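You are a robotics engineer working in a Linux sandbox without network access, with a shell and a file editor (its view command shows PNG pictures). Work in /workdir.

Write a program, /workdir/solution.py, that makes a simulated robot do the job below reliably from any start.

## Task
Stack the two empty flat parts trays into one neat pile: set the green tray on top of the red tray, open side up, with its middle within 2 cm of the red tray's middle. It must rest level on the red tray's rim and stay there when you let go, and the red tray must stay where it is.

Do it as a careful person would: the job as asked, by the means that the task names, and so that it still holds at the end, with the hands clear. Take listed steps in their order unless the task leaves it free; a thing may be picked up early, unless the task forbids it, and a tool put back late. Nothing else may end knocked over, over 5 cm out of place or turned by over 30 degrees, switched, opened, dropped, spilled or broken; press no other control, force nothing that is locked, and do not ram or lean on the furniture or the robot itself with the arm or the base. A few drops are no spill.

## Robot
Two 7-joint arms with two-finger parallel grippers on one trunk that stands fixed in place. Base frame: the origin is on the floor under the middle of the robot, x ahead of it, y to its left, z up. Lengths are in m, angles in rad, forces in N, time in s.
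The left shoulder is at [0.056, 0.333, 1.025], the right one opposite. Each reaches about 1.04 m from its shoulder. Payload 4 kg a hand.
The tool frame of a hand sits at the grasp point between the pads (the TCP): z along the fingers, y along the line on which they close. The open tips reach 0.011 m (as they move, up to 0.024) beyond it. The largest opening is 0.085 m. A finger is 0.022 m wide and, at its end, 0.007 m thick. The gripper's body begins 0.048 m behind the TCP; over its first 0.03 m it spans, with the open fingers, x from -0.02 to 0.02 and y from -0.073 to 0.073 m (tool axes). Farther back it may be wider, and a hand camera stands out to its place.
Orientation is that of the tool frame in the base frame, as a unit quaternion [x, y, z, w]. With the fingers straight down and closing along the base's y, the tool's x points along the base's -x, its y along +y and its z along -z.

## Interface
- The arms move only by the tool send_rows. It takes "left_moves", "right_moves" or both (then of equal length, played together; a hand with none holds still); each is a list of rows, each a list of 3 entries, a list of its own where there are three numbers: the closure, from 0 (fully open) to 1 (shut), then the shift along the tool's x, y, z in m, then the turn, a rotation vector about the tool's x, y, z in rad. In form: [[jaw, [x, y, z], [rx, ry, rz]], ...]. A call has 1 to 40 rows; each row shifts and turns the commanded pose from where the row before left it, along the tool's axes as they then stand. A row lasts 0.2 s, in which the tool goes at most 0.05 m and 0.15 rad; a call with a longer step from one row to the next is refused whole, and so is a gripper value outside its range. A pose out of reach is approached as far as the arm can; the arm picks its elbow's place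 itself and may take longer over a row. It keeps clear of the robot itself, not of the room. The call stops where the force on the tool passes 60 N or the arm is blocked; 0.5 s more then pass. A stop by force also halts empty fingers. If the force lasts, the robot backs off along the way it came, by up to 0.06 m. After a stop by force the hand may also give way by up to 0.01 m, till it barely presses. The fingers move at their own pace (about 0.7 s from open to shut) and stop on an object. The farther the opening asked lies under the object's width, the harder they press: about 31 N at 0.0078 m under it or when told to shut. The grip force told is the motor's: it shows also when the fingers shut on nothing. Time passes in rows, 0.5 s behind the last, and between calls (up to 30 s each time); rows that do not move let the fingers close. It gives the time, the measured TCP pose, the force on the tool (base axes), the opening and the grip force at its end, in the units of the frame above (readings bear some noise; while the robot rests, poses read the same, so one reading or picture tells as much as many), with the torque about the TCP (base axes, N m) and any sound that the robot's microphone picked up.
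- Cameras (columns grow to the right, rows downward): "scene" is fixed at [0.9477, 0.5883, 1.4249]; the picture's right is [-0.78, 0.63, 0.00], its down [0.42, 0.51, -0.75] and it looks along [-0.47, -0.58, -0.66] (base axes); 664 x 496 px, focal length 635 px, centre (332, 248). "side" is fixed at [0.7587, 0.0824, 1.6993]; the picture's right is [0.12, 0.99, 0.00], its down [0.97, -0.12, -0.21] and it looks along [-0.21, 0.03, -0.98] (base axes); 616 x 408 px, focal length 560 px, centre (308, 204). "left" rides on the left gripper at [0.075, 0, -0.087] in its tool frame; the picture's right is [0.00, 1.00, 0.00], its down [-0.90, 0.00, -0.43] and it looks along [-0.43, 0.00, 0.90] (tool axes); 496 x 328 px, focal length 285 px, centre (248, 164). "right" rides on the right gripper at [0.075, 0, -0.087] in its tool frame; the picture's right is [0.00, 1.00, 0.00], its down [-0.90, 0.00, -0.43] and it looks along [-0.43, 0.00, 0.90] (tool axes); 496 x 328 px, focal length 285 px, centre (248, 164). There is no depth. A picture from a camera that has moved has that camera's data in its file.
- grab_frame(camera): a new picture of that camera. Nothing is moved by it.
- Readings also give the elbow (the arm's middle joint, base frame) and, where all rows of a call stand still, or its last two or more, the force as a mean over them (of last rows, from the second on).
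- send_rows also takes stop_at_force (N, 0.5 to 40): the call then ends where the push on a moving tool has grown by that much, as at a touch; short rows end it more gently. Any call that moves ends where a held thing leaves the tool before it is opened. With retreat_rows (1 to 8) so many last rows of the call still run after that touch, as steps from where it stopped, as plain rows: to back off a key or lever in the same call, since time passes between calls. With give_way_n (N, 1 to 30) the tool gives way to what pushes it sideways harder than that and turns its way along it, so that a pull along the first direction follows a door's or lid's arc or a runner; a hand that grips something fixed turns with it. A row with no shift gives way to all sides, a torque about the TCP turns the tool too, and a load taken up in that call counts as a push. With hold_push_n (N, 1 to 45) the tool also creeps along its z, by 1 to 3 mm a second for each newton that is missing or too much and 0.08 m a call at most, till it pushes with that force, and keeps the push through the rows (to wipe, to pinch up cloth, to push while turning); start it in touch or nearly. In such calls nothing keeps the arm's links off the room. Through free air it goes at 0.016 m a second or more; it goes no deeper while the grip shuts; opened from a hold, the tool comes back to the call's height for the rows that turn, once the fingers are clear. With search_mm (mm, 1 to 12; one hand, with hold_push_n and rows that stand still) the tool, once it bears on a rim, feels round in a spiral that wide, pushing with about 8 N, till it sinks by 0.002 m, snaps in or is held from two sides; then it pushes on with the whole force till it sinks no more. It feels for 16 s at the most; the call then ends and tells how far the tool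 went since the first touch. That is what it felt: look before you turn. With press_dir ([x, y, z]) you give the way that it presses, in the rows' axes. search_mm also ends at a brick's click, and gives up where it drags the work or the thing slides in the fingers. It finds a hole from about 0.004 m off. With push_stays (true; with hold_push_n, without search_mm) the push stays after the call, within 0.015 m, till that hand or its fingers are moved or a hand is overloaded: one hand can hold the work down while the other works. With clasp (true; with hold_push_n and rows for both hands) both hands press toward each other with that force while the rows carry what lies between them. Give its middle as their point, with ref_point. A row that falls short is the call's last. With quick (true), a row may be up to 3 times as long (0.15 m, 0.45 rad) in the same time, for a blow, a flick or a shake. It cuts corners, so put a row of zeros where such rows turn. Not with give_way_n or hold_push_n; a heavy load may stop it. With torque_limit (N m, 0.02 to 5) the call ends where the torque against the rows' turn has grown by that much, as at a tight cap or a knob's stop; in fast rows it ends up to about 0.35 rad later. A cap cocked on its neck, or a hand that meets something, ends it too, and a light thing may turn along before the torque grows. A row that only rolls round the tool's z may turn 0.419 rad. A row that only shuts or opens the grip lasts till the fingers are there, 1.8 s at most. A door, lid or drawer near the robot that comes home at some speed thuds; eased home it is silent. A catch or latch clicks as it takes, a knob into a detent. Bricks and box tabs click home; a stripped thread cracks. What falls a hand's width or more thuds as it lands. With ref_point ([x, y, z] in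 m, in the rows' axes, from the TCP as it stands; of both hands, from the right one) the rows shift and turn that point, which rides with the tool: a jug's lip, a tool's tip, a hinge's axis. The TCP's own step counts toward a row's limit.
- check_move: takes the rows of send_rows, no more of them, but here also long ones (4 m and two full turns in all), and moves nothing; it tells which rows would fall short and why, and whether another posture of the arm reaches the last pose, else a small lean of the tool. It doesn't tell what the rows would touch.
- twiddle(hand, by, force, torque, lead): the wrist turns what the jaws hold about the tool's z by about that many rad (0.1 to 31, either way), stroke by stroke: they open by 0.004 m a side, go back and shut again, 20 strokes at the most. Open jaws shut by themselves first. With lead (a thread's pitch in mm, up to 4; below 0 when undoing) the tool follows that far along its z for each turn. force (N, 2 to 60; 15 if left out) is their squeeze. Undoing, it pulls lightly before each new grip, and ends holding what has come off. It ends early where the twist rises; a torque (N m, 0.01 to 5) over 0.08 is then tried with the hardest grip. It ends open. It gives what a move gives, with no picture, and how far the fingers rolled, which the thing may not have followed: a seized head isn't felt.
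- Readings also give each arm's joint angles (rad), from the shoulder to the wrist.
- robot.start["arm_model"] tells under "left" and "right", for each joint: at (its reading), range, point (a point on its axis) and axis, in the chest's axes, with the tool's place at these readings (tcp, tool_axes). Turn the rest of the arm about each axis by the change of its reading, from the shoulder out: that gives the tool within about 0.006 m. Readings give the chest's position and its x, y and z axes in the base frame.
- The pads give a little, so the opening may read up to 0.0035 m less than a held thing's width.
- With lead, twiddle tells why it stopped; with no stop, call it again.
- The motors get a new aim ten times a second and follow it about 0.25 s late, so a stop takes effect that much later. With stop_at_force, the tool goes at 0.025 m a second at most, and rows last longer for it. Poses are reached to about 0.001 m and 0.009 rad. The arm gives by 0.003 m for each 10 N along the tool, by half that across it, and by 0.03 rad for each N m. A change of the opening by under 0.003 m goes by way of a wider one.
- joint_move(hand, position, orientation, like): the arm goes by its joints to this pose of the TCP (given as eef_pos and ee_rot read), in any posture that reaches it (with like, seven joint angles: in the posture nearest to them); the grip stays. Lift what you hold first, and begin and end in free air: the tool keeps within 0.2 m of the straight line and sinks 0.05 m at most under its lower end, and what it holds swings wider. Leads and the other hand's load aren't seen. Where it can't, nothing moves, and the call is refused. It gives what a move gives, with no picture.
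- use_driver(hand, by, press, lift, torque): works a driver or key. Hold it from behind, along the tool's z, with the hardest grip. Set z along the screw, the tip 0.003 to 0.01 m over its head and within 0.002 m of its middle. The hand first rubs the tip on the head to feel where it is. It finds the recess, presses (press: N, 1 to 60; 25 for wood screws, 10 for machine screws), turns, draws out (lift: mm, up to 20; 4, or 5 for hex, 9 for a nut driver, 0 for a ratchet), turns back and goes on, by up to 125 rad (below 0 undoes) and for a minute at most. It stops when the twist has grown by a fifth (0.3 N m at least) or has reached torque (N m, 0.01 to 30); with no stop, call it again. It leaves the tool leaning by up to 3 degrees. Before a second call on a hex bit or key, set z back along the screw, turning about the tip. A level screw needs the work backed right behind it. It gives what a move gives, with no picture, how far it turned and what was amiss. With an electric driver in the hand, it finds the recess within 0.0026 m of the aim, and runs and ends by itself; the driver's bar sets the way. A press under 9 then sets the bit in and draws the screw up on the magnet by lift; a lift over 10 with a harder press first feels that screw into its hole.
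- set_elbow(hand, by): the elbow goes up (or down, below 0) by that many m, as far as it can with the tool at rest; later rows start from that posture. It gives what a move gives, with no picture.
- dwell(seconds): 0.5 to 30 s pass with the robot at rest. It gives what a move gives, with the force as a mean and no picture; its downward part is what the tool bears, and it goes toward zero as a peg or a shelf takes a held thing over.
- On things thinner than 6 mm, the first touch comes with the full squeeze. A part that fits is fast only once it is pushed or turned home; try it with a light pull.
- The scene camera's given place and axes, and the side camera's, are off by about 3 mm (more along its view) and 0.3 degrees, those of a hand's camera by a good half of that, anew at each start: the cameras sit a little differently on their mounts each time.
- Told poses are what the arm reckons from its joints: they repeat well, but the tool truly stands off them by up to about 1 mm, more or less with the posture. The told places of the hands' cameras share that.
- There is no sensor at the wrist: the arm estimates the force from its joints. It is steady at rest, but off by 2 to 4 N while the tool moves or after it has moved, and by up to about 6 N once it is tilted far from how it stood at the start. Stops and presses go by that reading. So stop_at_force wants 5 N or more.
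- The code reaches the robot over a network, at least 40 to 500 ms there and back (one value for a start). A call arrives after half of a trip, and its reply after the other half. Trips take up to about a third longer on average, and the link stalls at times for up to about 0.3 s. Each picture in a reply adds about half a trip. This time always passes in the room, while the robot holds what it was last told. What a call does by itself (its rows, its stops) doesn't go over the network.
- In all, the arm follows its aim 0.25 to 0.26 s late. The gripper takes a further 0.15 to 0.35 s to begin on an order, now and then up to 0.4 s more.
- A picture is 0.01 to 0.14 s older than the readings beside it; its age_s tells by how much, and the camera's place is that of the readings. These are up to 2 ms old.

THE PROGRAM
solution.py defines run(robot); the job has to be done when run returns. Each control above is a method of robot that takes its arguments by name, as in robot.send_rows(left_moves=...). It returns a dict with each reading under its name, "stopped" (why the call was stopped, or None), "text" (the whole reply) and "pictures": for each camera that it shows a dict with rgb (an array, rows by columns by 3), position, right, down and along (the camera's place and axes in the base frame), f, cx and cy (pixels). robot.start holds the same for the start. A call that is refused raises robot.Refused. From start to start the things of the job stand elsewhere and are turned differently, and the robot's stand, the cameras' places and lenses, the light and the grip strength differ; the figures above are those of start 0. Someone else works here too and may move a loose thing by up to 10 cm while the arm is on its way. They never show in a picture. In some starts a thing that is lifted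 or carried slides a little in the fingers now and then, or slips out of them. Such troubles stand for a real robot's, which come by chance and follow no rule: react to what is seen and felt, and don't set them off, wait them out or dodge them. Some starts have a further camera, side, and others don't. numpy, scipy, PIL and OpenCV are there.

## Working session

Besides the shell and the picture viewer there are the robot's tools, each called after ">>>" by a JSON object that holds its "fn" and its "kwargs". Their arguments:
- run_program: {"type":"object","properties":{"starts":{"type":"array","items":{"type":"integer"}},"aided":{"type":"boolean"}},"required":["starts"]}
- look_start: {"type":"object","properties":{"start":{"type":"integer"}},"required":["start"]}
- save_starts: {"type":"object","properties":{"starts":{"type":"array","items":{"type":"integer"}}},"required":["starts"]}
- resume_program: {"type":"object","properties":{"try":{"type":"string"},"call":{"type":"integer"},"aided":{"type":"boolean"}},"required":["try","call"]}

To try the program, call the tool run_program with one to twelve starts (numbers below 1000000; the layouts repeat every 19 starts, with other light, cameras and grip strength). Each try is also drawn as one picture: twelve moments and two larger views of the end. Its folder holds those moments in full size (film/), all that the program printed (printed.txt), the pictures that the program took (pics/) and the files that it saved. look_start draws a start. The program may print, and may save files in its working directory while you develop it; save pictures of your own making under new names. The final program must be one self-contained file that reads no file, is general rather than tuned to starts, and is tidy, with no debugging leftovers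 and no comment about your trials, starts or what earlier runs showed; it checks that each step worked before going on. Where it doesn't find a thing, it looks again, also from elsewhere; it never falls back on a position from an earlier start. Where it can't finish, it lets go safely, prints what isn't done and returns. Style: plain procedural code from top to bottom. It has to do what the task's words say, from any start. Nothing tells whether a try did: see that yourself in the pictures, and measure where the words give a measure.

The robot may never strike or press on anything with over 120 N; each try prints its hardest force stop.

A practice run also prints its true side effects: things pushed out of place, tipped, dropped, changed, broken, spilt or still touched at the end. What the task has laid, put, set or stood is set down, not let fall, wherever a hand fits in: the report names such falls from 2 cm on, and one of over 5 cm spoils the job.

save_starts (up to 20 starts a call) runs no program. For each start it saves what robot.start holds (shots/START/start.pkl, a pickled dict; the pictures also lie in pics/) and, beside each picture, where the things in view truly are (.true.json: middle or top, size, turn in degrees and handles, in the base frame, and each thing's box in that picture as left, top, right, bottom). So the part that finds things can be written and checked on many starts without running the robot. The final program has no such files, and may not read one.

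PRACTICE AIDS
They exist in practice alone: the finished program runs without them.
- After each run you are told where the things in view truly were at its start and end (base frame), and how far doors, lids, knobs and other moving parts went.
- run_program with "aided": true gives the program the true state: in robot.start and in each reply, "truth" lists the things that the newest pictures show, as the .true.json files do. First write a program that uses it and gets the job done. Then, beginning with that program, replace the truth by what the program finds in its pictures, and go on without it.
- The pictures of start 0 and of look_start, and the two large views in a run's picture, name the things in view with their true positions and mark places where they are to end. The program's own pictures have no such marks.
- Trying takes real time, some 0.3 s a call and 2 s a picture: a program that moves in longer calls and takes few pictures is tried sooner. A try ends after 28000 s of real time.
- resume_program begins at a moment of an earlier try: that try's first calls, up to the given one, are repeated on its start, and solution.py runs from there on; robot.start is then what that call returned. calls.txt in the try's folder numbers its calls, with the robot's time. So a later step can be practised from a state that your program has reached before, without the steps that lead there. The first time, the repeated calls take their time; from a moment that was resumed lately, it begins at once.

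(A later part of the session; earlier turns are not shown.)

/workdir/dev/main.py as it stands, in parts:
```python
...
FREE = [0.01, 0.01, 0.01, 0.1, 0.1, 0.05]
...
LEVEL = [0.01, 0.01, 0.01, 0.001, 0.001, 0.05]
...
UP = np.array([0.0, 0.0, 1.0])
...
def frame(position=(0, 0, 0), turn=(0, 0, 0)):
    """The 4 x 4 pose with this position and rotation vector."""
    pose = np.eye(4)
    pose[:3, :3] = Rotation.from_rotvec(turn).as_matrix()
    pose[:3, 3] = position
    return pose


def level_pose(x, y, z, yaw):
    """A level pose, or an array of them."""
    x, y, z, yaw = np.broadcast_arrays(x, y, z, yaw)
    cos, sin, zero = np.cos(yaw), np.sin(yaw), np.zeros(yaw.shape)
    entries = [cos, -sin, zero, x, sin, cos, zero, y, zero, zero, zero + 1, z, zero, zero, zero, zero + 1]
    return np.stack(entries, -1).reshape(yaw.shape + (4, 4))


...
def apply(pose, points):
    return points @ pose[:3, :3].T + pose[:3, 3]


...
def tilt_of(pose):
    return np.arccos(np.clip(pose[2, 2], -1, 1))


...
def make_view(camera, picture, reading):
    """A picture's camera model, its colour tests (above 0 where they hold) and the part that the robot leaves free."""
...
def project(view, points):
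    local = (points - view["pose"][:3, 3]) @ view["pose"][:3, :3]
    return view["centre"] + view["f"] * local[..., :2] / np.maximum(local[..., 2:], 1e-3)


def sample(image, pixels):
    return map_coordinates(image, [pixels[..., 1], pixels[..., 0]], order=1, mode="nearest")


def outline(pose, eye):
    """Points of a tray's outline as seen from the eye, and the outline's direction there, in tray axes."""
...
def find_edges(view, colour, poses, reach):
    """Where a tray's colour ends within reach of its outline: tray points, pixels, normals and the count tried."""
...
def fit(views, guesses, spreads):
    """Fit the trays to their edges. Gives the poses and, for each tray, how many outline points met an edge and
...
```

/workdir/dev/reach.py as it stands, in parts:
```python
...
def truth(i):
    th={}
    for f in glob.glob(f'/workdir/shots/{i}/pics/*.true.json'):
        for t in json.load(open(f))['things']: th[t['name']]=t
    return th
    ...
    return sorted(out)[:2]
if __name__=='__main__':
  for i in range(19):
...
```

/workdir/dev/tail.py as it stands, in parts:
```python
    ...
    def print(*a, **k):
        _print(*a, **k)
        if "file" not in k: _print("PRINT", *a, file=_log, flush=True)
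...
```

View /workdir/runs/004_start19/film.png

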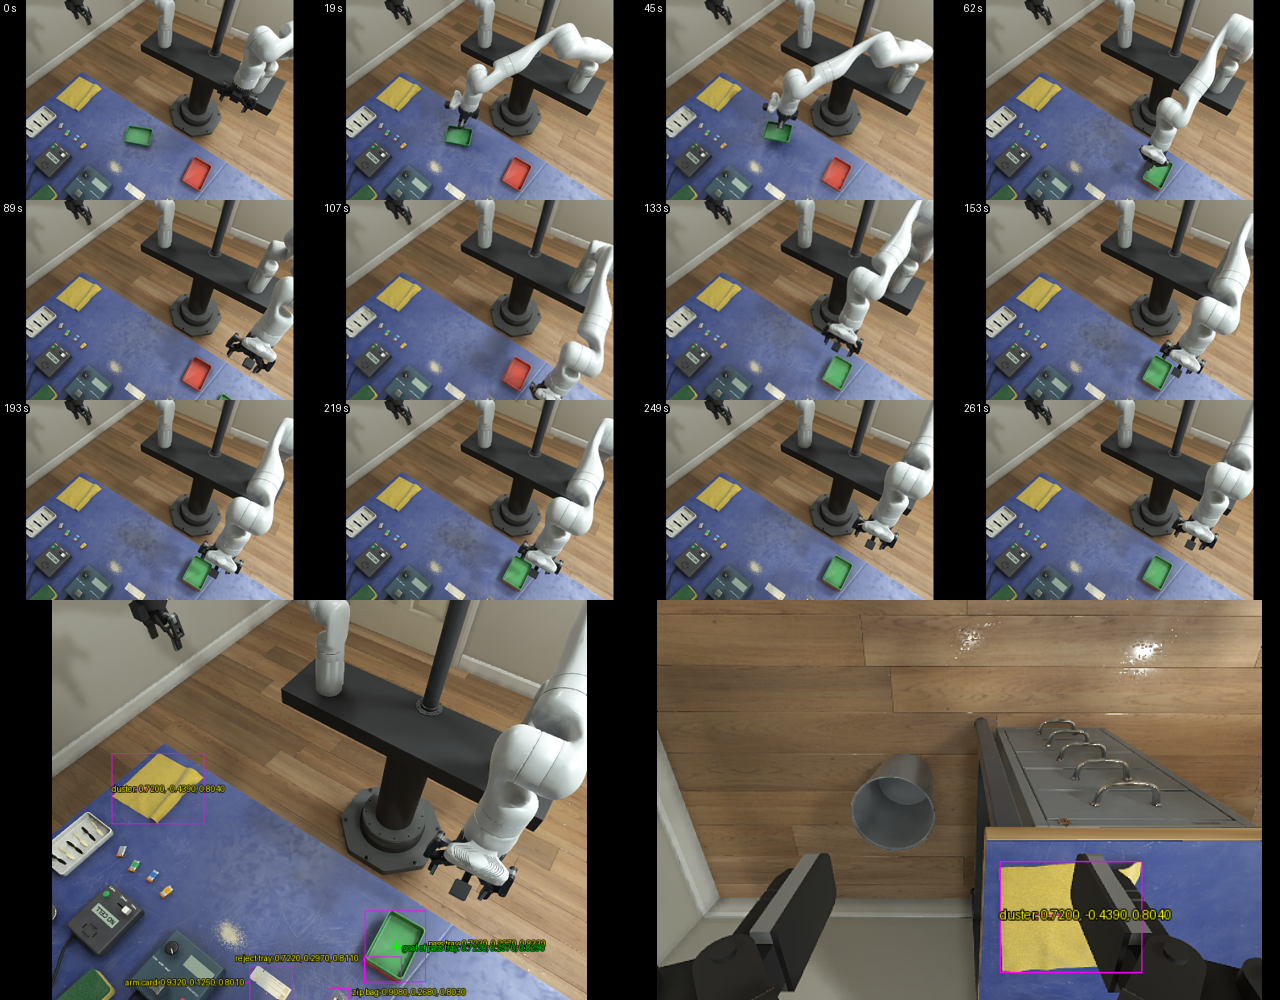

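```bash
cd /workdir && cat > dev/show.py <<'E'
import sys,pickle; sys.path.insert(0,'dev')
from main import *
def draw(rec,k,poses=None,size=420):
    r=rec[k]; poses=poses or r['after']; tiles=[]
    for cam,pic in r['pics']:
        v=make_view(cam,pic,r['now'])
        for which in (['green','red'] if np.linalg.norm(poses['green'][:3,3]-poses['red'][:3,3])>0.12 else ['green']):
            c=project(v,poses[which][:3,3]); h=int(0.11*v['f']/np.linalg.norm(v['pose'][:3,3]-poses[which][:3,3]))
            if not(-20<c[0]<pic['rgb'].shape[1]+20 and -20<c[1]<pic['rgb'].shape[0]+20): continue
            s=size/(2*h); M=np.array([[s,0,size/2-s*c[0]],[0,s,size/2-s*c[1]]])
            im=pic['rgb'].astype(np.float32)*(0.6+0.4*v['free'][...,None])
            im=cv2.warpAffine(im.astype(np.uint8),M,(size,size),flags=cv2.INTER_CUBIC)
            for col,cc in(('green',(255,255,0)),('red',(0,255,255))):
                pts,_=outline(poses[col],v['pose'][:3,3])
                for p in project(v,apply(poses[col],pts)): cv2.circle(im,tuple((M@[*p,1]).round().astype(int)),1,(255,255,255),-1)
                pts,px,n,cnt=find_edges(v,col,poses,0.004)
                for p in px: cv2.circle(im,tuple((M@[*p,1]).round().astype(int)),1,cc,-1)
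            cv2.putText(im,f'{k} {cam}',(5,15),0,0.5,(255,255,255));tiles.append(im)
    return tiles
if __name__=='__main__':
    rec=pickle.load(open(f'runs/{sys.argv[1]}/rec.pkl','rb'))
    tiles=[t for k in sys.argv[2].split(',') for t in draw(rec,int(k))]
    tiles+=[tiles[0]*0]*(-len(tiles)%4)
    cv2.imwrite('pics/show.png',np.vstack([np.hstack(tiles[k:k+4]) for k in range(0,len(tiles),4)])[...,::-1])
E
python3 dev/show.py 004_start19 4,9,18; cut -c1-200 runs/004_start19/log.txt | grep LOOK | tail -14
```

```text
172.1 LOOK23 work/survey G [0.7213 0.2959 0.8345 yaw -176.5 tilt 0.0] [260. 260.] R [0.7218 0.2946 0.8100 yaw 3.7 tilt 0.0] [51. 51.] cpu 1.2
179.4 LOOK24 approach/see_green G [0.7213 0.2956 0.8314 yaw -176.4 tilt 0.0] [252. 252.] R [0.7218 0.2946 0.8100 yaw 3.7 tilt 0.0] [52. 89.] cpu 1.3
184.8 LOOK25 work/survey G [0.7213 0.2963 0.8347 yaw -176.4 tilt 0.0] [260. 260.] R [0.7217 0.2950 0.8100 yaw 3.6 tilt 0.0] [51. 51.] cpu 1.3
192.2 LOOK26 approach/see_green G [0.7215 0.2958 0.8318 yaw -176.4 tilt 0.0] [252. 252.] R [0.7217 0.2950 0.8100 yaw 3.6 tilt 0.0] [52. 72.] cpu 1.2
198.3 LOOK27 work/survey G [0.7214 0.2962 0.8344 yaw -176.4 tilt 0.0] [260. 260.] R [0.7219 0.2948 0.8100 yaw 3.7 tilt 0.0] [51. 51.] cpu 1.2
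205.7 LOOK28 approach/see_green G [0.7213 0.2958 0.8319 yaw -176.5 tilt 0.0] [252. 252.] R [0.7219 0.2948 0.8100 yaw 3.7 tilt 0.0] [52. 72.] cpu 1.2
211.0 LOOK29 work/survey G [0.7215 0.2962 0.8347 yaw -176.5 tilt 0.0] [260. 260.] R [0.7219 0.2950 0.8100 yaw 3.6 tilt 0.0] [51. 51.] cpu 1.3
217.8 LOOK30 approach/see_green G [0.7210 0.2956 0.8319 yaw -176.4 tilt 0.0] [252. 252.] R [0.7219 0.2950 0.8100 yaw 3.6 tilt 0.0] [52. 72.] cpu 1.3
223.5 LOOK31 work/survey G [0.7214 0.2963 0.8343 yaw -176.4 tilt 0.0] [260. 260.] R [0.7219 0.2948 0.8100 yaw 3.6 tilt 0.0] [51. 51.] cpu 1.4
230.4 LOOK32 approach/see_green G [0.7214 0.2955 0.8320 yaw -176.4 tilt 0.0] [252. 252.] R [0.7219 0.2948 0.8100 yaw 3.6 tilt 0.0] [52. 72.] cpu 1.3
235.9 LOOK33 work/survey G [0.7213 0.2958 0.8344 yaw -176.5 tilt 0.0] [260. 260.] R [0.7218 0.2944 0.8100 yaw 3.7 tilt 0.0] [51. 51.] cpu 1.3
242.7 LOOK34 approach/see_green G [0.7213 0.2954 0.8316 yaw -176.5 tilt 0.0] [252. 252.] R [0.7218 0.2944 0.8100 yaw 3.7 tilt 0.0] [52. 72.] cpu 1.5
248.5 LOOK35 work/survey G [0.7214 0.2961 0.8347 yaw -176.4 tilt 0.0] [260. 260.] R [0.7218 0.2949 0.8100 yaw 3.7 tilt 0.0] [51. 51.] cpu 1.6
255.7 LOOK36 approach/see_green G [0.7215 0.2957 0.8317 yaw -176.4 tilt 0.0] [252. 252.] R [0.7218 0.2949 0.8100 yaw 3.7 tilt 0.0] [52. 72.] cpu 1.4
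```

View /workdir/pics/show.png

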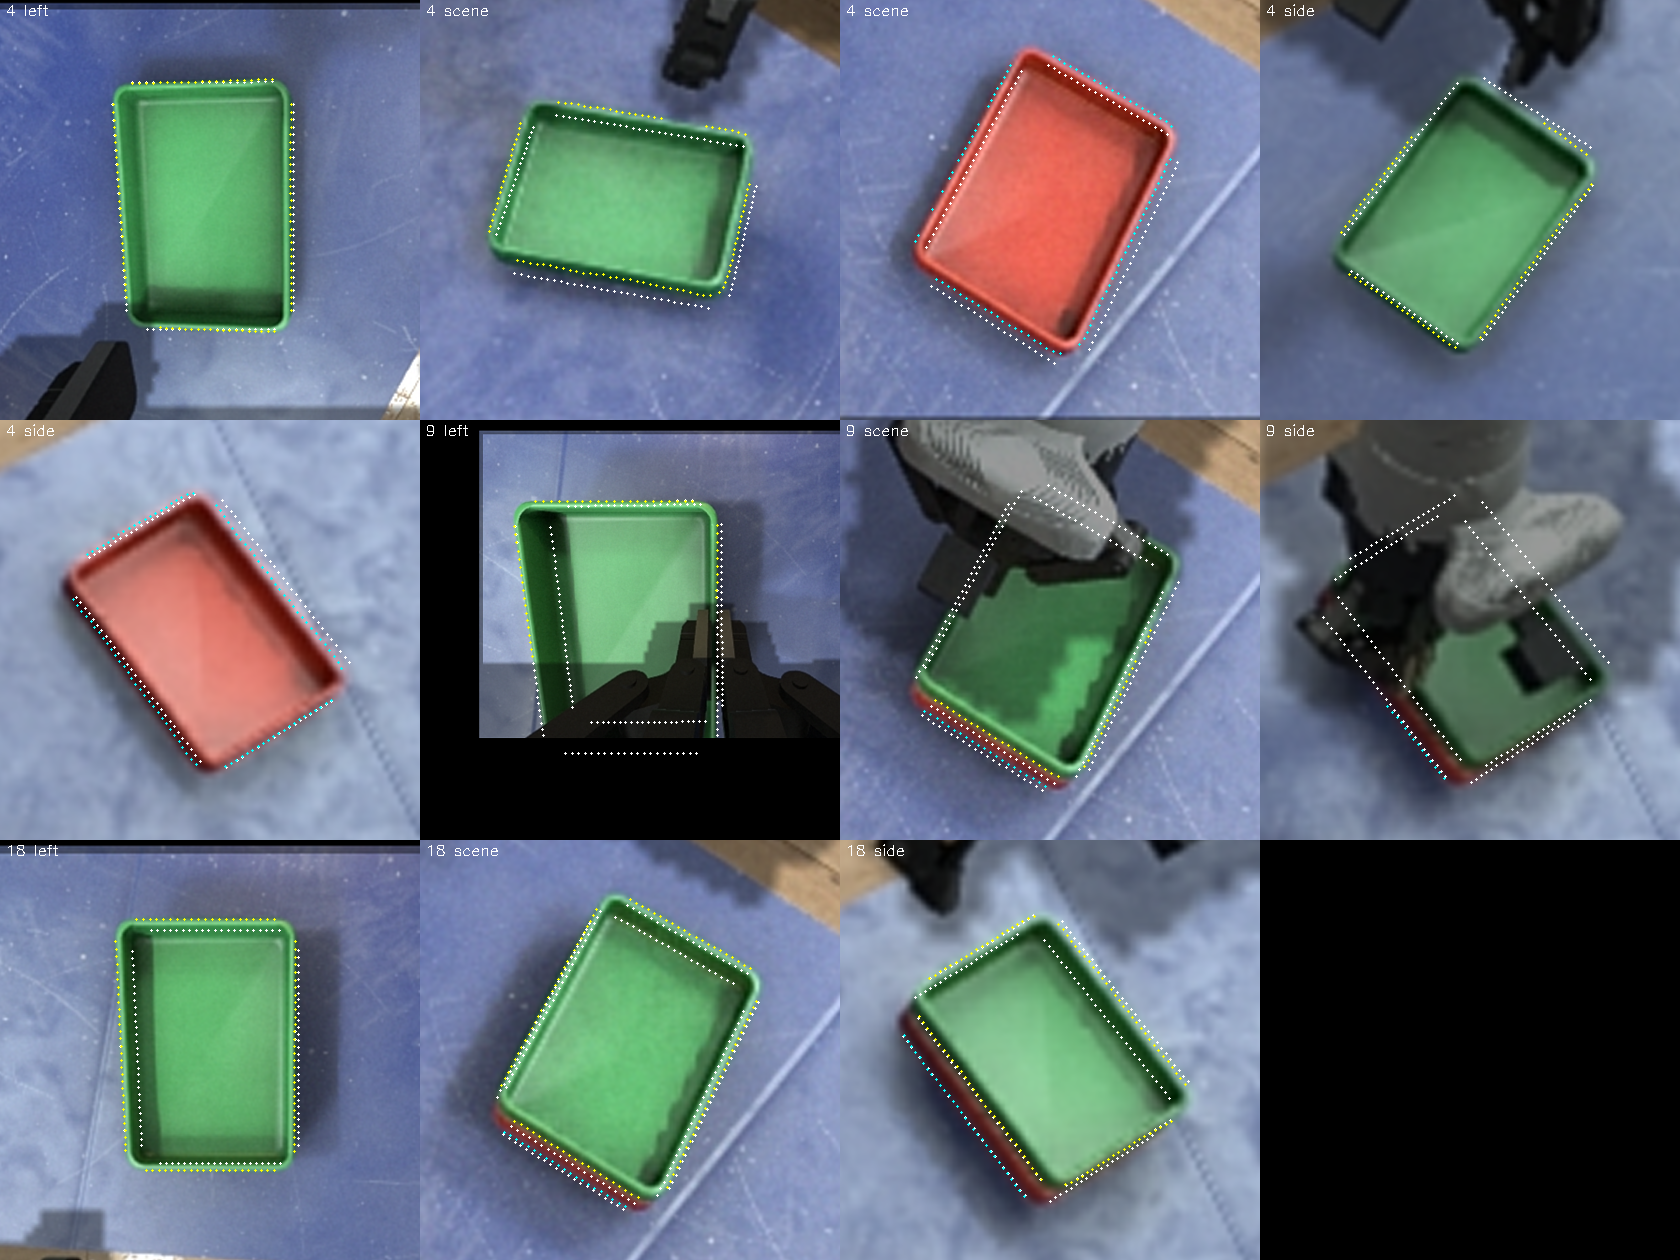

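>>> {"fn": "save_starts", "kwargs": {"starts": [19,20,21,22,23,24,25,26,27,28,29,30,31,32,33,34,35,36,37,38]}}

```text
shots/19: start.pkl, pics/000_scene.true.json, pics/000_right.true.json, pics/000_left.true.json, pics/000_side.true.json
shots/20: start.pkl, pics/000_scene.true.json, pics/000_right.true.json, pics/000_left.true.json, pics/000_side.true.json
shots/21: start.pkl, pics/000_scene.true.json, pics/000_right.true.json, pics/000_left.true.json, pics/000_side.true.json
shots/22: start.pkl, pics/000_scene.true.json, pics/000_right.true.json, pics/000_left.true.json, pics/000_side.true.json
shots/23: start.pkl, pics/000_scene.true.json, pics/000_right.true.json, pics/000_left.true.json, pics/000_side.true.json
shots/24: start.pkl, pics/000_scene.true.json, pics/000_right.true.json, pics/000_left.true.json, pics/000_side.true.json
shots/25: start.pkl, pics/000_scene.true.json, pics/000_right.true.json, pics/000_left.true.json, pics/000_side.true.json
shots/26: start.pkl, pics/000_scene.true.json, pics/000_right.true.json, pics/000_left.true.json, pics/000_side.true.json
shots/27: start.pkl, pics/000_scene.true.json, pics/000_right.true.json, pics/000_left.true.json, pics/000_side.true.json
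shots/28: start.pkl, pics/000_scene.true.json, pics/000_right.true.json, pics/000_left.true.json, pics/000_side.true.json
shots/29: start.pkl, pics/000_scene.true.json, pics/000_right.true.json, pics/000_left.true.json, pics/000_side.true.json
shots/30: start.pkl, pics/000_scene.true.json, pics/000_right.true.json, pics/000_left.true.json, pics/000_side.true.json
shots/31: start.pkl, pics/000_scene.true.json, pics/000_right.true.json, pics/000_left.true.json, pics/000_side.true.json
shots/32: start.pkl, pics/000_scene.true.json, pics/000_right.true.json, pics/000_left.true.json, pics/000_side.true.json
shots/33: start.pkl, pics/000_scene.true.json, pics/000_right.true.json, pics/000_left.true.json, pics/000_side.true.json
shots/34: start.pkl, pics/000_scene.true.json, pics/000_right.true.json, pics/000_left.true.json, pics/000_side.true.json
shots/35: start.pkl, pics/000_scene.true.json, pics/000_right.true.json, pics/000_left.true.json, pics/000_side.true.json
shots/36: start.pkl, pics/000_scene.true.json, pics/000_right.true.json, pics/000_left.true.json, pics/000_side.true.json
shots/37: start.pkl, pics/000_scene.true.json, pics/000_right.true.json, pics/000_left.true.json, pics/000_side.true.json
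shots/38: start.pkl, pics/000_scene.true.json, pics/000_right.true.json, pics/000_left.true.json, pics/000_side.true.json
```

>>> {"fn": "save_starts", "kwargs": {"starts": [39,40,41,42,43,44,45,46,47,48,49,50,51,52,53,54,55,56,57,58]}}

```text
shots/39: start.pkl, pics/000_scene.true.json, pics/000_right.true.json, pics/000_left.true.json, pics/000_side.true.json
shots/40: start.pkl, pics/000_scene.true.json, pics/000_right.true.json, pics/000_left.true.json, pics/000_side.true.json
shots/41: start.pkl, pics/000_scene.true.json, pics/000_right.true.json, pics/000_left.true.json, pics/000_side.true.json
shots/42: start.pkl, pics/000_scene.true.json, pics/000_right.true.json, pics/000_left.true.json, pics/000_side.true.json
shots/43: start.pkl, pics/000_scene.true.json, pics/000_right.true.json, pics/000_left.true.json, pics/000_side.true.json
shots/44: start.pkl, pics/000_scene.true.json, pics/000_right.true.json, pics/000_left.true.json, pics/000_side.true.json
shots/45: start.pkl, pics/000_scene.true.json, pics/000_right.true.json, pics/000_left.true.json, pics/000_side.true.json
shots/46: start.pkl, pics/000_scene.true.json, pics/000_right.true.json, pics/000_left.true.json, pics/000_side.true.json
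shots/47: start.pkl, pics/000_scene.true.json, pics/000_right.true.json, pics/000_left.true.json, pics/000_side.true.json
shots/48: start.pkl, pics/000_scene.true.json, pics/000_right.true.json, pics/000_left.true.json, pics/000_side.true.json
shots/49: start.pkl, pics/000_scene.true.json, pics/000_right.true.json, pics/000_left.true.json, pics/000_side.true.json
shots/50: start.pkl, pics/000_scene.true.json, pics/000_right.true.json, pics/000_left.true.json, pics/000_side.true.json
shots/51: start.pkl, pics/000_scene.true.json, pics/000_right.true.json, pics/000_left.true.json, pics/000_side.true.json
shots/52: start.pkl, pics/000_scene.true.json, pics/000_right.true.json, pics/000_left.true.json, pics/000_side.true.json
shots/53: start.pkl, pics/000_scene.true.json, pics/000_right.true.json, pics/000_left.true.json, pics/000_side.true.json
shots/54: start.pkl, pics/000_scene.true.json, pics/000_right.true.json, pics/000_left.true.json, pics/000_side.true.json
shots/55: start.pkl, pics/000_scene.true.json, pics/000_right.true.json, pics/000_left.true.json, pics/000_side.true.json
shots/56: start.pkl, pics/000_scene.true.json, pics/000_right.true.json, pics/000_left.true.json, pics/000_side.true.json
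shots/57: start.pkl, pics/000_scene.true.json, pics/000_right.true.json, pics/000_left.true.json, pics/000_side.true.json
shots/58: start.pkl, pics/000_scene.true.json, pics/000_right.true.json, pics/000_left.true.json, pics/000_side.true.json
```

```bash
cd /workdir && for s in 20 23; do grep -E "LOOK|PLAN|touch|jaws" runs/004_start$s/log.txt | cut -c1-170; echo; done; nproc
```

```text
1.1 LOOK0 work/survey G [0.9152 -0.0936 0.8066 yaw 115.0 tilt 0.0] [204. 204.] R [0.8091 0.1567 0.8109 yaw 22.6 tilt 0.0] [204. 204.] cpu 0.1
PLAN right wall 0 dir 1 lean 35 final False skew 0.0 [0.8100 -0.0600 0.8106 yaw 150.0 tilt 0.0]
15.6 LOOK1 approach/see_green G [0.9149 -0.0959 0.8130 yaw 114.8 tilt 0.0] [295. 295.] R [0.8095 0.1550 0.8145 yaw 22.4 tilt 0.0] [175. 175.] cpu 0.2
15.6 LOOK1 approach/see_green G [0.9149 -0.0959 0.8132 yaw 114.8 tilt 0.0] [295. 295.] R [0.8095 0.1545 0.8150 yaw 22.4 tilt 0.0] [175. 175.] cpu 0.2
PLAN right wall 0 dir 1 lean 35 final False skew 0.0 [0.8100 -0.0600 0.8130 yaw 150.0 tilt 0.0]
20.1 LOOK2 pick_up/see_green G [0.9154 -0.0957 0.8128 yaw 114.8 tilt 0.0] [198. 198.] R [0.8110 0.1536 0.8135 yaw 22.3 tilt 0.0] [102. 102.] cpu 0.2
24.7  jaws 1.0 0.0027 27.2 [0.0, 1.3, 1.4] None
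27.6 LOOK3 work/see_held G [0.9165 -0.0963 0.8514 yaw 114.8 tilt 0.0] [165. 165.] R [0.8119 0.1548 0.8133 yaw 22.3 tilt 0.0] [102. 102.] cpu 0.2
32.0 LOOK4 put_on_bench/see_held G [0.8091 -0.0589 0.8550 yaw 150.3 tilt 2.6] [171. 171.] R [0.8105 0.1556 0.8133 yaw 22.4 tilt 0.0] [207. 207.] cpu 0.1
37.3  work/put_on_bench/lower_to_touch r err [ 0.6  0.1 10.8] 0.006 w 0.0027 26.8 F [2.0, 0.1, 0.0] q6 0.64 stopped in row 10 (right hand): the force on the tool changed 
38.7  jaws 0.6 0.034 0.0 [1.3, 1.0, -0.7] None
43.1 LOOK5 work/see_green G [0.8100 -0.0616 0.8143 yaw 150.0 tilt 0.0] [282. 283.] R [0.8100 0.1539 0.8160 yaw 22.4 tilt 0.0] [199. 199.] cpu 0.2
46.6 LOOK6 work/survey G [0.8113 -0.0614 0.8132 yaw 149.9 tilt 0.0] [306. 306.] R [0.8109 0.1545 0.8153 yaw 22.4 tilt 0.0] [231. 231.] cpu 0.2
PLAN left wall 1 dir 0 lean 30 final True skew 0.0 [0.8109 0.1545 0.8373 yaw -157.6 tilt 0.0]
62.3 LOOK7 approach/see_green G [0.8112 -0.0590 0.8138 yaw 150.1 tilt 0.0] [290. 291.] R [0.8110 0.1573 0.8167 yaw 22.4 tilt 0.0] [192. 192.] cpu 0.2
PLAN left wall 1 dir 0 lean 30 final True skew 0.0 [0.8110 0.1573 0.8387 yaw -157.6 tilt 0.0]
66.0 LOOK8 pick_up/see_green G [0.8110 -0.0593 0.8137 yaw 150.1 tilt 0.0] [170. 170.] R [0.8112 0.1572 0.8145 yaw 22.4 tilt 0.0] [154. 154.] cpu 0.2
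70.6  jaws 1.0 0.0027 27.0 [0.0, 0.9, -3.5] None
73.4 LOOK9 work/see_held G [0.8110 -0.0582 0.8553 yaw 149.8 tilt 0.0] [145. 145.] R [0.8110 0.1575 0.8147 yaw 22.4 tilt 0.0] [150. 150.] cpu 0.2
80.0 LOOK10 put_on_red/see_held G [0.7805 0.1923 0.8556 yaw -157.6 tilt 0.0] [111. 111.] R [0.8099 0.1576 0.8132 yaw 22.3 tilt 0.0] [151. 152.] cpu 0.2
83.9 LOOK11 put_on_red/see_held G [0.8103 0.1584 0.8452 yaw -157.6 tilt 0.0] [113. 113.] R [0.8085 0.1587 0.8130 yaw 22.7 tilt 0.0] [20. 20.] cpu 0.2
88.0  work/put_on_red/lower_to_touch l err [ 0.8  0.1 10.1] 0.002 w 0.0027 27.3 F [1.0, 0.2, 0.8] q6 0.91 stopped in row 8 (left hand): the force on the tool changed by a
89.2 LOOK12 put_on_red/see_held G [0.8100 0.1567 0.8357 yaw -157.5 tilt 0.0] [108. 108.] R [0.8085 0.1587 0.8130 yaw 22.7 tilt 0.0] [14. 14.] cpu 1.3
92.4  jaws 0.6 0.034 0.1 [1.4, 0.5, -1.4] None
96.8 LOOK13 work/see_green G [0.8097 0.1577 0.8365 yaw -157.5 tilt 0.0] [263. 263.] R [0.8075 0.1587 0.8130 yaw 23.1 tilt 0.0] [51. 51.] cpu 0.2

1.1 LOOK0 work/survey G [0.7435 -0.0973 0.8160 yaw 114.9 tilt 0.0] [204. 204.] R [0.9013 0.0977 0.8154 yaw 106.0 tilt 0.0] [204. 204.] cpu 0.2
PLAN left wall 0 dir 1 lean 35 final True skew 0.0 [0.9013 0.0977 0.8374 yaw 106.0 tilt 0.0]
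17.7 LOOK1 approach/see_green G [0.7431 -0.0974 0.8107 yaw 115.1 tilt 0.0] [284. 284.] R [0.9018 0.0986 0.8126 yaw 106.1 tilt 0.0] [204. 204.] cpu 0.2
17.7 LOOK1 approach/see_green G [0.7433 -0.0974 0.8101 yaw 115.1 tilt 0.0] [285. 285.] R [0.9018 0.0984 0.8106 yaw 106.0 tilt 0.0] [204. 204.] cpu 0.2
PLAN left wall 0 dir 1 lean 35 final True skew 0.0 [0.9018 0.0984 0.8326 yaw 106.0 tilt 0.0]
21.4 LOOK2 pick_up/see_green G [0.7437 -0.0977 0.8094 yaw 115.2 tilt 0.0] [198. 198.] R [0.9025 0.0985 0.8103 yaw 106.0 tilt 0.0] [204. 204.] cpu 0.2
25.4  jaws 1.0 0.0027 36.7 [-1.3, -1.4, 0.8] None
28.1 LOOK3 work/see_held G [0.7431 -0.0976 0.8542 yaw 115.5 tilt 0.0] [164. 164.] R [0.9014 0.0975 0.8112 yaw 105.9 tilt 0.0] [204. 204.] cpu 0.2
33.5 LOOK4 put_on_red/see_held G [0.8973 0.0497 0.8481 yaw 105.7 tilt 0.0] [155. 156.] R [0.9019 0.0980 0.8095 yaw 106.2 tilt 0.0] [127. 128.] cpu 0.2
36.9 LOOK5 put_on_red/see_held G [0.9024 0.0976 0.8427 yaw 106.3 tilt 0.0] [157. 157.] R [0.9010 0.0982 0.8109 yaw 105.9 tilt 0.0] [61. 62.] cpu 0.2
40.1  work/put_on_red/lower_to_touch l err [ 0.2 -0.2 12.2] 0.003 w 0.0027 36.4 F [-0.4, -1.3, 2.5] q6 0.82 stopped in row 6 (left hand): the force on the tool changed by
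41.2 LOOK6 put_on_red/see_held G [0.9016 0.0982 0.8356 yaw 106.3 tilt 0.0] [156. 156.] R [0.9001 0.0982 0.8107 yaw 105.9 tilt 0.0] [56. 56.] cpu 0.2
45.2 LOOK7 put_on_red/see_held G [0.8966 0.0504 0.8500 yaw 105.8 tilt 0.0] [154. 154.] R [0.9020 0.0977 0.8097 yaw 106.2 tilt 0.0] [126. 127.] cpu 0.2
48.4 LOOK8 put_on_red/see_held G [0.9006 0.0979 0.8430 yaw 106.3 tilt 0.0] [156. 156.] R [0.9002 0.0981 0.8107 yaw 105.9 tilt 0.0] [60. 60.] cpu 0.2
51.6  work/put_on_red/lower_to_touch l err [ 0.  -0.7 13.3] 0.003 w 0.0027 36.5 F [-1.6, -2.6, 2.3] q6 0.83 stopped in row 6 (left hand): the force on the tool changed by
52.6 LOOK9 put_on_red/see_held G [0.9032 0.0975 0.8355 yaw 106.3 tilt 0.0] [156. 156.] R [0.9007 0.0982 0.8107 yaw 106.0 tilt 0.0] [57. 57.] cpu 0.2
56.4 LOOK10 put_on_red/see_held G [0.8969 0.0503 0.8507 yaw 105.7 tilt 0.0] [154. 154.] R [0.9016 0.0979 0.8097 yaw 106.2 tilt 0.0] [122. 127.] cpu 0.2
59.5 LOOK11 put_on_red/see_held G [0.9009 0.0978 0.8430 yaw 106.3 tilt 0.0] [156. 156.] R [0.9005 0.0982 0.8107 yaw 105.9 tilt 0.0] [60. 60.] cpu 0.2
62.7  work/put_on_red/lower_to_touch l err [-0.2 -0.4 13.6] 0.003 w 0.0027 36.5 F [-0.2, -1.2, 1.9] q6 0.82 stopped in row 5 (left hand): the force on the tool changed by
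63.7 LOOK12 put_on_red/see_held G [0.9017 0.0979 0.8356 yaw 106.2 tilt 0.0] [155. 155.] R [0.9001 0.0980 0.8107 yaw 106.0 tilt 0.0] [56. 56.] cpu 0.2
65.7  jaws 0.6 0.0339 0.0 [0.8, -1.6, 0.6] None
69.7 LOOK13 work/see_green G [0.9020 0.0988 0.8324 yaw 106.4 tilt 0.0] [266. 266.] R [0.9002 0.0989 0.8091 yaw 106.1 tilt 0.0] [91. 91.] cpu 0.2

2
```

```bash
cd /workdir && cat dev/t2.py | head -40; python3 - <<'E'
import sys,pickle; sys.path.insert(0,'dev')
from main import *
np.set_printoptions(linewidth=200)
rec=pickle.load(open('runs/004_start19/rec.pkl','rb'))
r=rec[4]
for cam,pic in r['pics'][:2]:
    v=make_view(cam,pic,r['now'])
    pose=level_pose(0.731,-0.015,0.811,np.radians(115))
    for out,along,depth,span in map(tray_wall,range(4)):
        a=project(v,apply(pose,out*depth));b=project(v,apply(pose,out*depth+along*.01));n=(b-a)[::-1]*[1,-1];n/=np.linalg.norm(n)
        if n@(a-project(v,pose[:3,3]))<0:n=-n
        px=a+np.arange(-12,10)[:,None]*n
        print(cam,'foot' if apply(np.linalg.inv(pose),v['pose'][:3,3])@out>depth else 'rim')
        print(np.array([sample(pic['rgb'][...,c].astype(float),px) for c in range(3)]).round().astype(int))
E
```

```text
import sys,pickle,time; sys.path.insert(0,'dev')
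import vision as V, numpy as np, cv2
from vision import *
from scipy.optimize import minimize
np.set_printoptions(precision=2,suppress=True,linewidth=200)
def tp(t): return frame(t['centre'],UP*np.radians(t['yaw']))
D=[]
for i in [0,3,4,6,7,8,10,12,15,17]:
    for e in pickle.load(open(f'runs/003_start{i}/log.pkl','rb')):
        if e['tag'] in('hover','near','end'): D.append(([make_view(c,p,e['state']) for c,p in e['pics'].items()],{'green':tp(e['green']),'red':tp(e['red'])},e['tag']))
def ev(x,show=False):
    V.RIM_EDGE=(x[0]/1e3,.011-x[1]/1e3);V.FOOT_EDGE=(x[2]/1e3,-.011+x[3]/1e3)
    T=[];M=[];G=[];Z=[]
    for views,g,tag in D:
        P,s=fit(views,g,{'green':[.01]*3+[.05]*3,'red':[.01]*3+[.002,.002,.05]},(.006,.003))
        T.append(np.degrees(tilt_of(P['green'])));M+=list(np.minimum(np.concatenate(V.DBG[1])**2,1));G.append([v['growth'] for v in V.DBG[2]][:2]);Z.append((P['green'][2,3]-g['green'][2,3])*1e3)
    print(np.array(x),'tilt',np.sqrt(np.mean(np.square(T))).round(2),np.max(T).round(2),'rms',np.sqrt(np.mean(M)).round(3),np.mean(G,0),'z',np.mean(Z).round(1),np.std(Z).round(1),flush=True)
for x in [(0,.5,1,1),(0,.5,1.5,1),(0,.5,2,1),(0,.5,2.5,0),(0,.5,2,0),(0,.5,1.5,2),(-.3,.5,1.5,1),(-.3,1,1.5,1),(-.3,1,1,1),(-.3,1,2,0),(-.5,1.5,1.5,0),(-.5,1,1,1.5),(0,0,2,1),(-.3,0.5,2,.5)]: ev(x)
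left rim
[[ 34  30  28  26  25  21  18  21  22  22  25  24  29  61 105 123 110 105 110 112 112 111]
 [ 64  62  60  57  55  51  50  53  55  58  63  65  79 123 175 187 153 130 124 126 126 125]
 [ 38  35  34  30  28  24  22  25  26  27  29  29  37  72 123 149 143 145 152 156 156 157]]
left foot
[[ 81  81  78  77  74  71  68  59  61  96 110  93  65  38  50  64  73  76  76  75  78  82]
 [149 146 141 137 130 127 124 119 130 177 197 178 136  90  81  82  83  84  83  84  87  91]
 [ 93  91  89  88  84  81  78  70  74 111 127 113  87  64  79  94 102 105 104 105 112 119]]
left rim
[[ 95 109  96  77  62  57  58  59  59  63  94 106  94  69  50  53  56  57  57  59  61  64]
 [166 178 169 154 142 137 137 140 143 150 182 191 169 123  83  70  67  66  66  67  69  72]
 [110 124 112  94  79  73  74  74  76  81 111 123 113  89  77  85  89  88  88  90  92  94]]
left rim
[[ 93  76  60  52  44  46  49  51  56  55  55  54  58  88 109  98  70  72  79  80  81  82]
 [159 145 132 124 115 117 120 124 130 132 133 133 141 174 190 164 111  93  92  93  94  94]
 [104  88  74  66  60  61  63  65  70  71  70  67  73 105 129 130 116 125 134 137 138 138]]
scene foot
[[ 94  92  82  61  56  54  50  40  57 116  92  66  70  79  81  79  80  79  85  89  84  82]
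 [168 160 138 105  93  87  82  80 113 183 154 108  90  91  91  91  93  93  98 101  99  95]
 [110 106  93  70  64  59  51  45  70 139 126 111 121 131 132 132 134 136 140 148 145 142]]
scene rim
[[108 110 108 109 104  99  95  90  87  84  77  55  34  31  32  34  87 106  97 100 112 114]
 [179 180 178 176 169 162 157 151 147 142 135 112  88  81  85  91 145 151 123 117 124 123]
 [123 122 122 121 114 110 106 102  98  95  88  67  46  42  44  50 109 140 142 152 165 168]]
scene rim
[[113 112 112 111 111 109 106 106 104 103 121  89  61  62  98  95  79  86  93  99 104 110]
 [189 188 186 184 182 179 175 175 173 172 190 163 137 140 170 149 111 101 102 107 113 119]
 [129 129 128 127 125 123 121 119 118 116 136 107  77  79 118 118 108 119 126 133 141 149]]
scene foot
[[117 117 115 114 114 114 114  75  28  21  32  49  57  62  65  71  80  88  96  98 102 106]
 [199 200 198 194 192 193 191 142  83  60  57  63  66  69  74  80  90  98 104 110 116 119]
 [135 135 134 132 131 132 132  94  50  44  57  78  89  94 101 109 122 134 144 152 159 162]]
```

```bash
cd /workdir && cat > dev/t4.py <<'E'
import sys,pickle,time; sys.path.insert(0,'dev')
import main as M
from main import *
from reach import truth
from multiprocessing import Pool
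np.set_printoptions(precision=2,suppress=True,linewidth=200)
def tp(t): return frame(t['centre'],UP*np.radians(t['yaw']))
def mv(c,p,s):
    v=make_view(c,p,s); v['rgb']=p['rgb']; v['name']=c; return v
A=[];B=[]
for i in range(0,59):
    s=pickle.load(open(f'shots/{i}/start.pkl','rb'));th=truth(i)
    A.append(([mv(c,s['pictures'][c],s) for c in('scene','side')],{'green':tp(th['pass tray']),'red':tp(th['reject tray'])}))
for i in [0,3,4,6,7,8,10,12,15,17]:
    for e in pickle.load(open(f'runs/003_start{i}/log.pkl','rb')):
        if e['tag'] in('hover','near','end'): B.append(([mv(c,p,e['state']) for c,p in e['pics'].items()],{'green':tp(e['green']),'red':tp(e['red'])}))
rec=pickle.load(open('runs/004_start19/rec.pkl','rb'))
for k in (1,2,4,5): B.append(([mv(c,p,rec[k]['now']) for c,p in rec[k]['pics']],{'green':level_pose(.731,-.015,.811,np.radians(115)),'red':level_pose(.722,.297,.811,np.radians(4))}))
def measure(name,rgb,blur=0.7):
    r,g,b=cv2.split(cv2.GaussianBlur(rgb.astype(np.float32),(0,0),blur))
    if name[0]=='cur': return {"green": g-(r+b)/2,"red": r-1.5*g+.5*b}
    if name[0]=='lin':
        k,l=name[1:3]; return {'green':np.minimum(k*g-b,(k-.05)*g-r),'red':np.minimum(l*r-b,(l+.05)*r-g)}
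    if name[0]=='norm':
        p=name[1]; return {"green": (g-(r+b)/2)/(g+15)**p,"red": (r-1.5*g+.5*b)/(r+15)**p}
    if name[0]=='max':
        return {"green": g-np.maximum(r,b),"red": r-np.maximum(g,b)}
def rms(x): return np.sqrt(np.mean(np.square(x)))
def ev(arg):
    name,geom=arg
    M.RIM_EDGE=(geom[0]/1e3,.011-geom[1]/1e3);M.FOOT_EDGE=(geom[2]/1e3,-.011+geom[3]/1e3)
    out=f'{name} {geom}'
    for tag,D,drop in(('A',A,''),('B',B,''),('B-side',B,'side')):
        T=[];Z=[];S=[]
        for views,g in D:
            vs=[dict(v,chroma=measure(name,v['rgb'])) for v in views if v['name']!=drop]
            P,s=fit(vs,g,{'green':FREE,'red':FREE if tag=='A' else LEVEL})
            for c in(['green','red'] if tag=='A' else ['green']):
                T.append(np.degrees(tilt_of(P[c])));Z.append((P[c][2,3]-g[c][2,3])*1e3);S.append(s[c][0]/s[c][1])
        out+=f' | {tag} tilt {rms(T):.2f} max {max(T):.1f} z {np.mean(Z):.1f}±{np.std(Z):.1f} sup {min(S):.2f}'
    print(out,flush=True)
if __name__=='__main__':
    with Pool(2) as p: p.map(ev,eval(sys.argv[1]),1)
E
export OMP_NUM_THREADS=1 OPENBLAS_NUM_THREADS=1; time python3 dev/t4.py "[(n,(0,.5,1,1.5)) for n in [('cur',),('max',),('lin',.8,.5),('lin',.7,.4),('lin',.6,.3),('lin',.9,.7),('norm',.5),('norm',1)]]"
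```

```text
('max',) (0, 0.5, 1, 1.5) | A tilt 1.92 max 6.1 z 0.9±2.3 sup 0.98 | B tilt 1.90 max 5.3 z 0.7±2.5 sup 0.99 | B-side tilt 1.50 max 4.7 z 0.7±2.5 sup 0.98
('cur',) (0, 0.5, 1, 1.5) | A tilt 1.95 max 6.5 z 1.0±2.3 sup 0.98 | B tilt 2.05 max 6.1 z 0.7±2.5 sup 0.99 | B-side tilt 1.45 max 4.9 z 0.7±2.5 sup 0.94
('lin', 0.8, 0.5) (0, 0.5, 1, 1.5) | A tilt 1.64 max 4.2 z -0.7±2.3 sup 0.98 | B tilt 1.19 max 2.9 z 0.9±2.5 sup 0.99 | B-side tilt 1.15 max 3.0 z 0.9±2.5 sup 0.99
('lin', 0.7, 0.4) (0, 0.5, 1, 1.5) | A tilt 1.48 max 3.8 z -1.8±2.3 sup 0.98 | B tilt 1.07 max 2.0 z 0.9±2.4 sup 0.99 | B-side tilt 1.04 max 2.2 z 0.9±2.5 sup 0.99
('lin', 0.9, 0.7) (0, 0.5, 1, 1.5) | A tilt 1.77 max 5.2 z 0.2±2.2 sup 0.99 | B tilt 1.50 max 4.0 z 0.8±2.5 sup 0.99 | B-side tilt 1.33 max 3.7 z 0.8±2.5 sup 0.99
('lin', 0.6, 0.3) (0, 0.5, 1, 1.5) | A tilt 1.29 max 3.7 z -3.3±2.5 sup 0.98 | B tilt 1.07 max 3.2 z 1.0±2.5 sup 0.98 | B-side tilt 0.97 max 2.4 z 0.9±2.4 sup 0.99
('norm', 0.5) (0, 0.5, 1, 1.5) | A tilt 1.89 max 6.2 z 1.8±2.4 sup 0.98 | B tilt 1.87 max 5.6 z 1.4±2.5 sup 0.99 | B-side tilt 1.70 max 5.1 z 1.4±2.6 sup 0.99
('norm', 1) (0, 0.5, 1, 1.5) | A tilt 2.15 max 7.1 z 1.0±3.0 sup 0.95 | B tilt 2.39 max 6.5 z 1.9±2.7 sup 0.99 | B-side tilt 2.24 max 6.4 z 1.9±2.7 sup 0.99
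real	1m2.766s
user	1m49.497s
sys	0m3.703s
```

```bash
cd /workdir && export OMP_NUM_THREADS=1 OPENBLAS_NUM_THREADS=1; time python3 dev/t4.py "[(('lin',.7,.45),g) for g in [(0,.5,1,1.5),(0,.5,.5,1),(0,.5,1,.5),(0,.5,1.5,1),(0,0,1,1),(0,1,1,1),(0,.5,.5,2),(.3,.5,1,0),(0,.5,2,1),(0,.5,0,0)]]"
```

```text
('lin', 0.7, 0.45) (0, 0.5, 0.5, 1) | A tilt 1.70 max 4.2 z -2.5±2.2 sup 0.98 | B tilt 1.36 max 3.0 z 0.6±2.4 sup 0.98 | B-side tilt 1.31 max 3.1 z 0.6±2.5 sup 0.97
('lin', 0.7, 0.45) (0, 0.5, 1, 1.5) | A tilt 1.49 max 3.8 z -1.6±2.3 sup 0.98 | B tilt 1.13 max 2.4 z 0.9±2.5 sup 0.99 | B-side tilt 1.09 max 2.4 z 0.9±2.5 sup 0.99
('lin', 0.7, 0.45) (0, 0.5, 1, 0.5) | A tilt 1.81 max 4.4 z -1.9±2.4 sup 0.98 | B tilt 1.33 max 2.9 z 1.0±2.5 sup 0.97 | B-side tilt 1.27 max 3.0 z 1.0±2.5 sup 0.96
('lin', 0.7, 0.45) (0, 0.5, 1.5, 1) | A tilt 1.61 max 4.3 z -1.0±2.5 sup 0.98 | B tilt 1.16 max 2.4 z 1.2±2.5 sup 0.97 | B-side tilt 1.10 max 2.2 z 1.2±2.6 sup 0.97
('lin', 0.7, 0.45) (0, 0, 1, 1) | A tilt 1.81 max 4.4 z -2.1±2.4 sup 0.98 | B tilt 1.32 max 2.9 z 0.5±2.5 sup 0.97 | B-side tilt 1.27 max 3.0 z 0.5±2.5 sup 0.96
('lin', 0.7, 0.45) (0, 1, 1, 1) | A tilt 1.50 max 3.8 z -1.4±2.3 sup 0.98 | B tilt 1.13 max 2.4 z 1.5±2.4 sup 0.99 | B-side tilt 1.09 max 2.5 z 1.5±2.5 sup 0.99
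('lin', 0.7, 0.45) (0, 0.5, 0.5, 2) | A tilt 1.40 max 4.1 z -2.2±2.1 sup 0.98 | B tilt 1.14 max 2.4 z 0.7±2.4 sup 0.99 | B-side tilt 1.10 max 2.5 z 0.7±2.5 sup 0.99
('lin', 0.7, 0.45) (0.3, 0.5, 1, 0) | A tilt 2.03 max 4.7 z -1.1±2.4 sup 0.98 | B tilt 1.57 max 3.4 z 1.9±2.4 sup 0.97 | B-side tilt 1.47 max 3.5 z 1.8±2.5 sup 0.96
('lin', 0.7, 0.45) (0, 0.5, 2, 1) | A tilt 1.61 max 4.4 z -0.1±2.7 sup 0.98 | B tilt 1.21 max 2.5 z 1.5±2.6 sup 0.97 | B-side tilt 1.21 max 2.6 z 1.6±2.7 sup 0.97
('lin', 0.7, 0.45) (0, 0.5, 0, 0) | A tilt 2.16 max 5.4 z -3.5±2.4 sup 0.98 | B tilt 1.95 max 4.6 z 0.4±2.5 sup 0.97 | B-side tilt 1.85 max 4.2 z 0.3±2.5 sup 0.95
real	1m13.356s
user	2m11.232s
sys	0m2.968s
```

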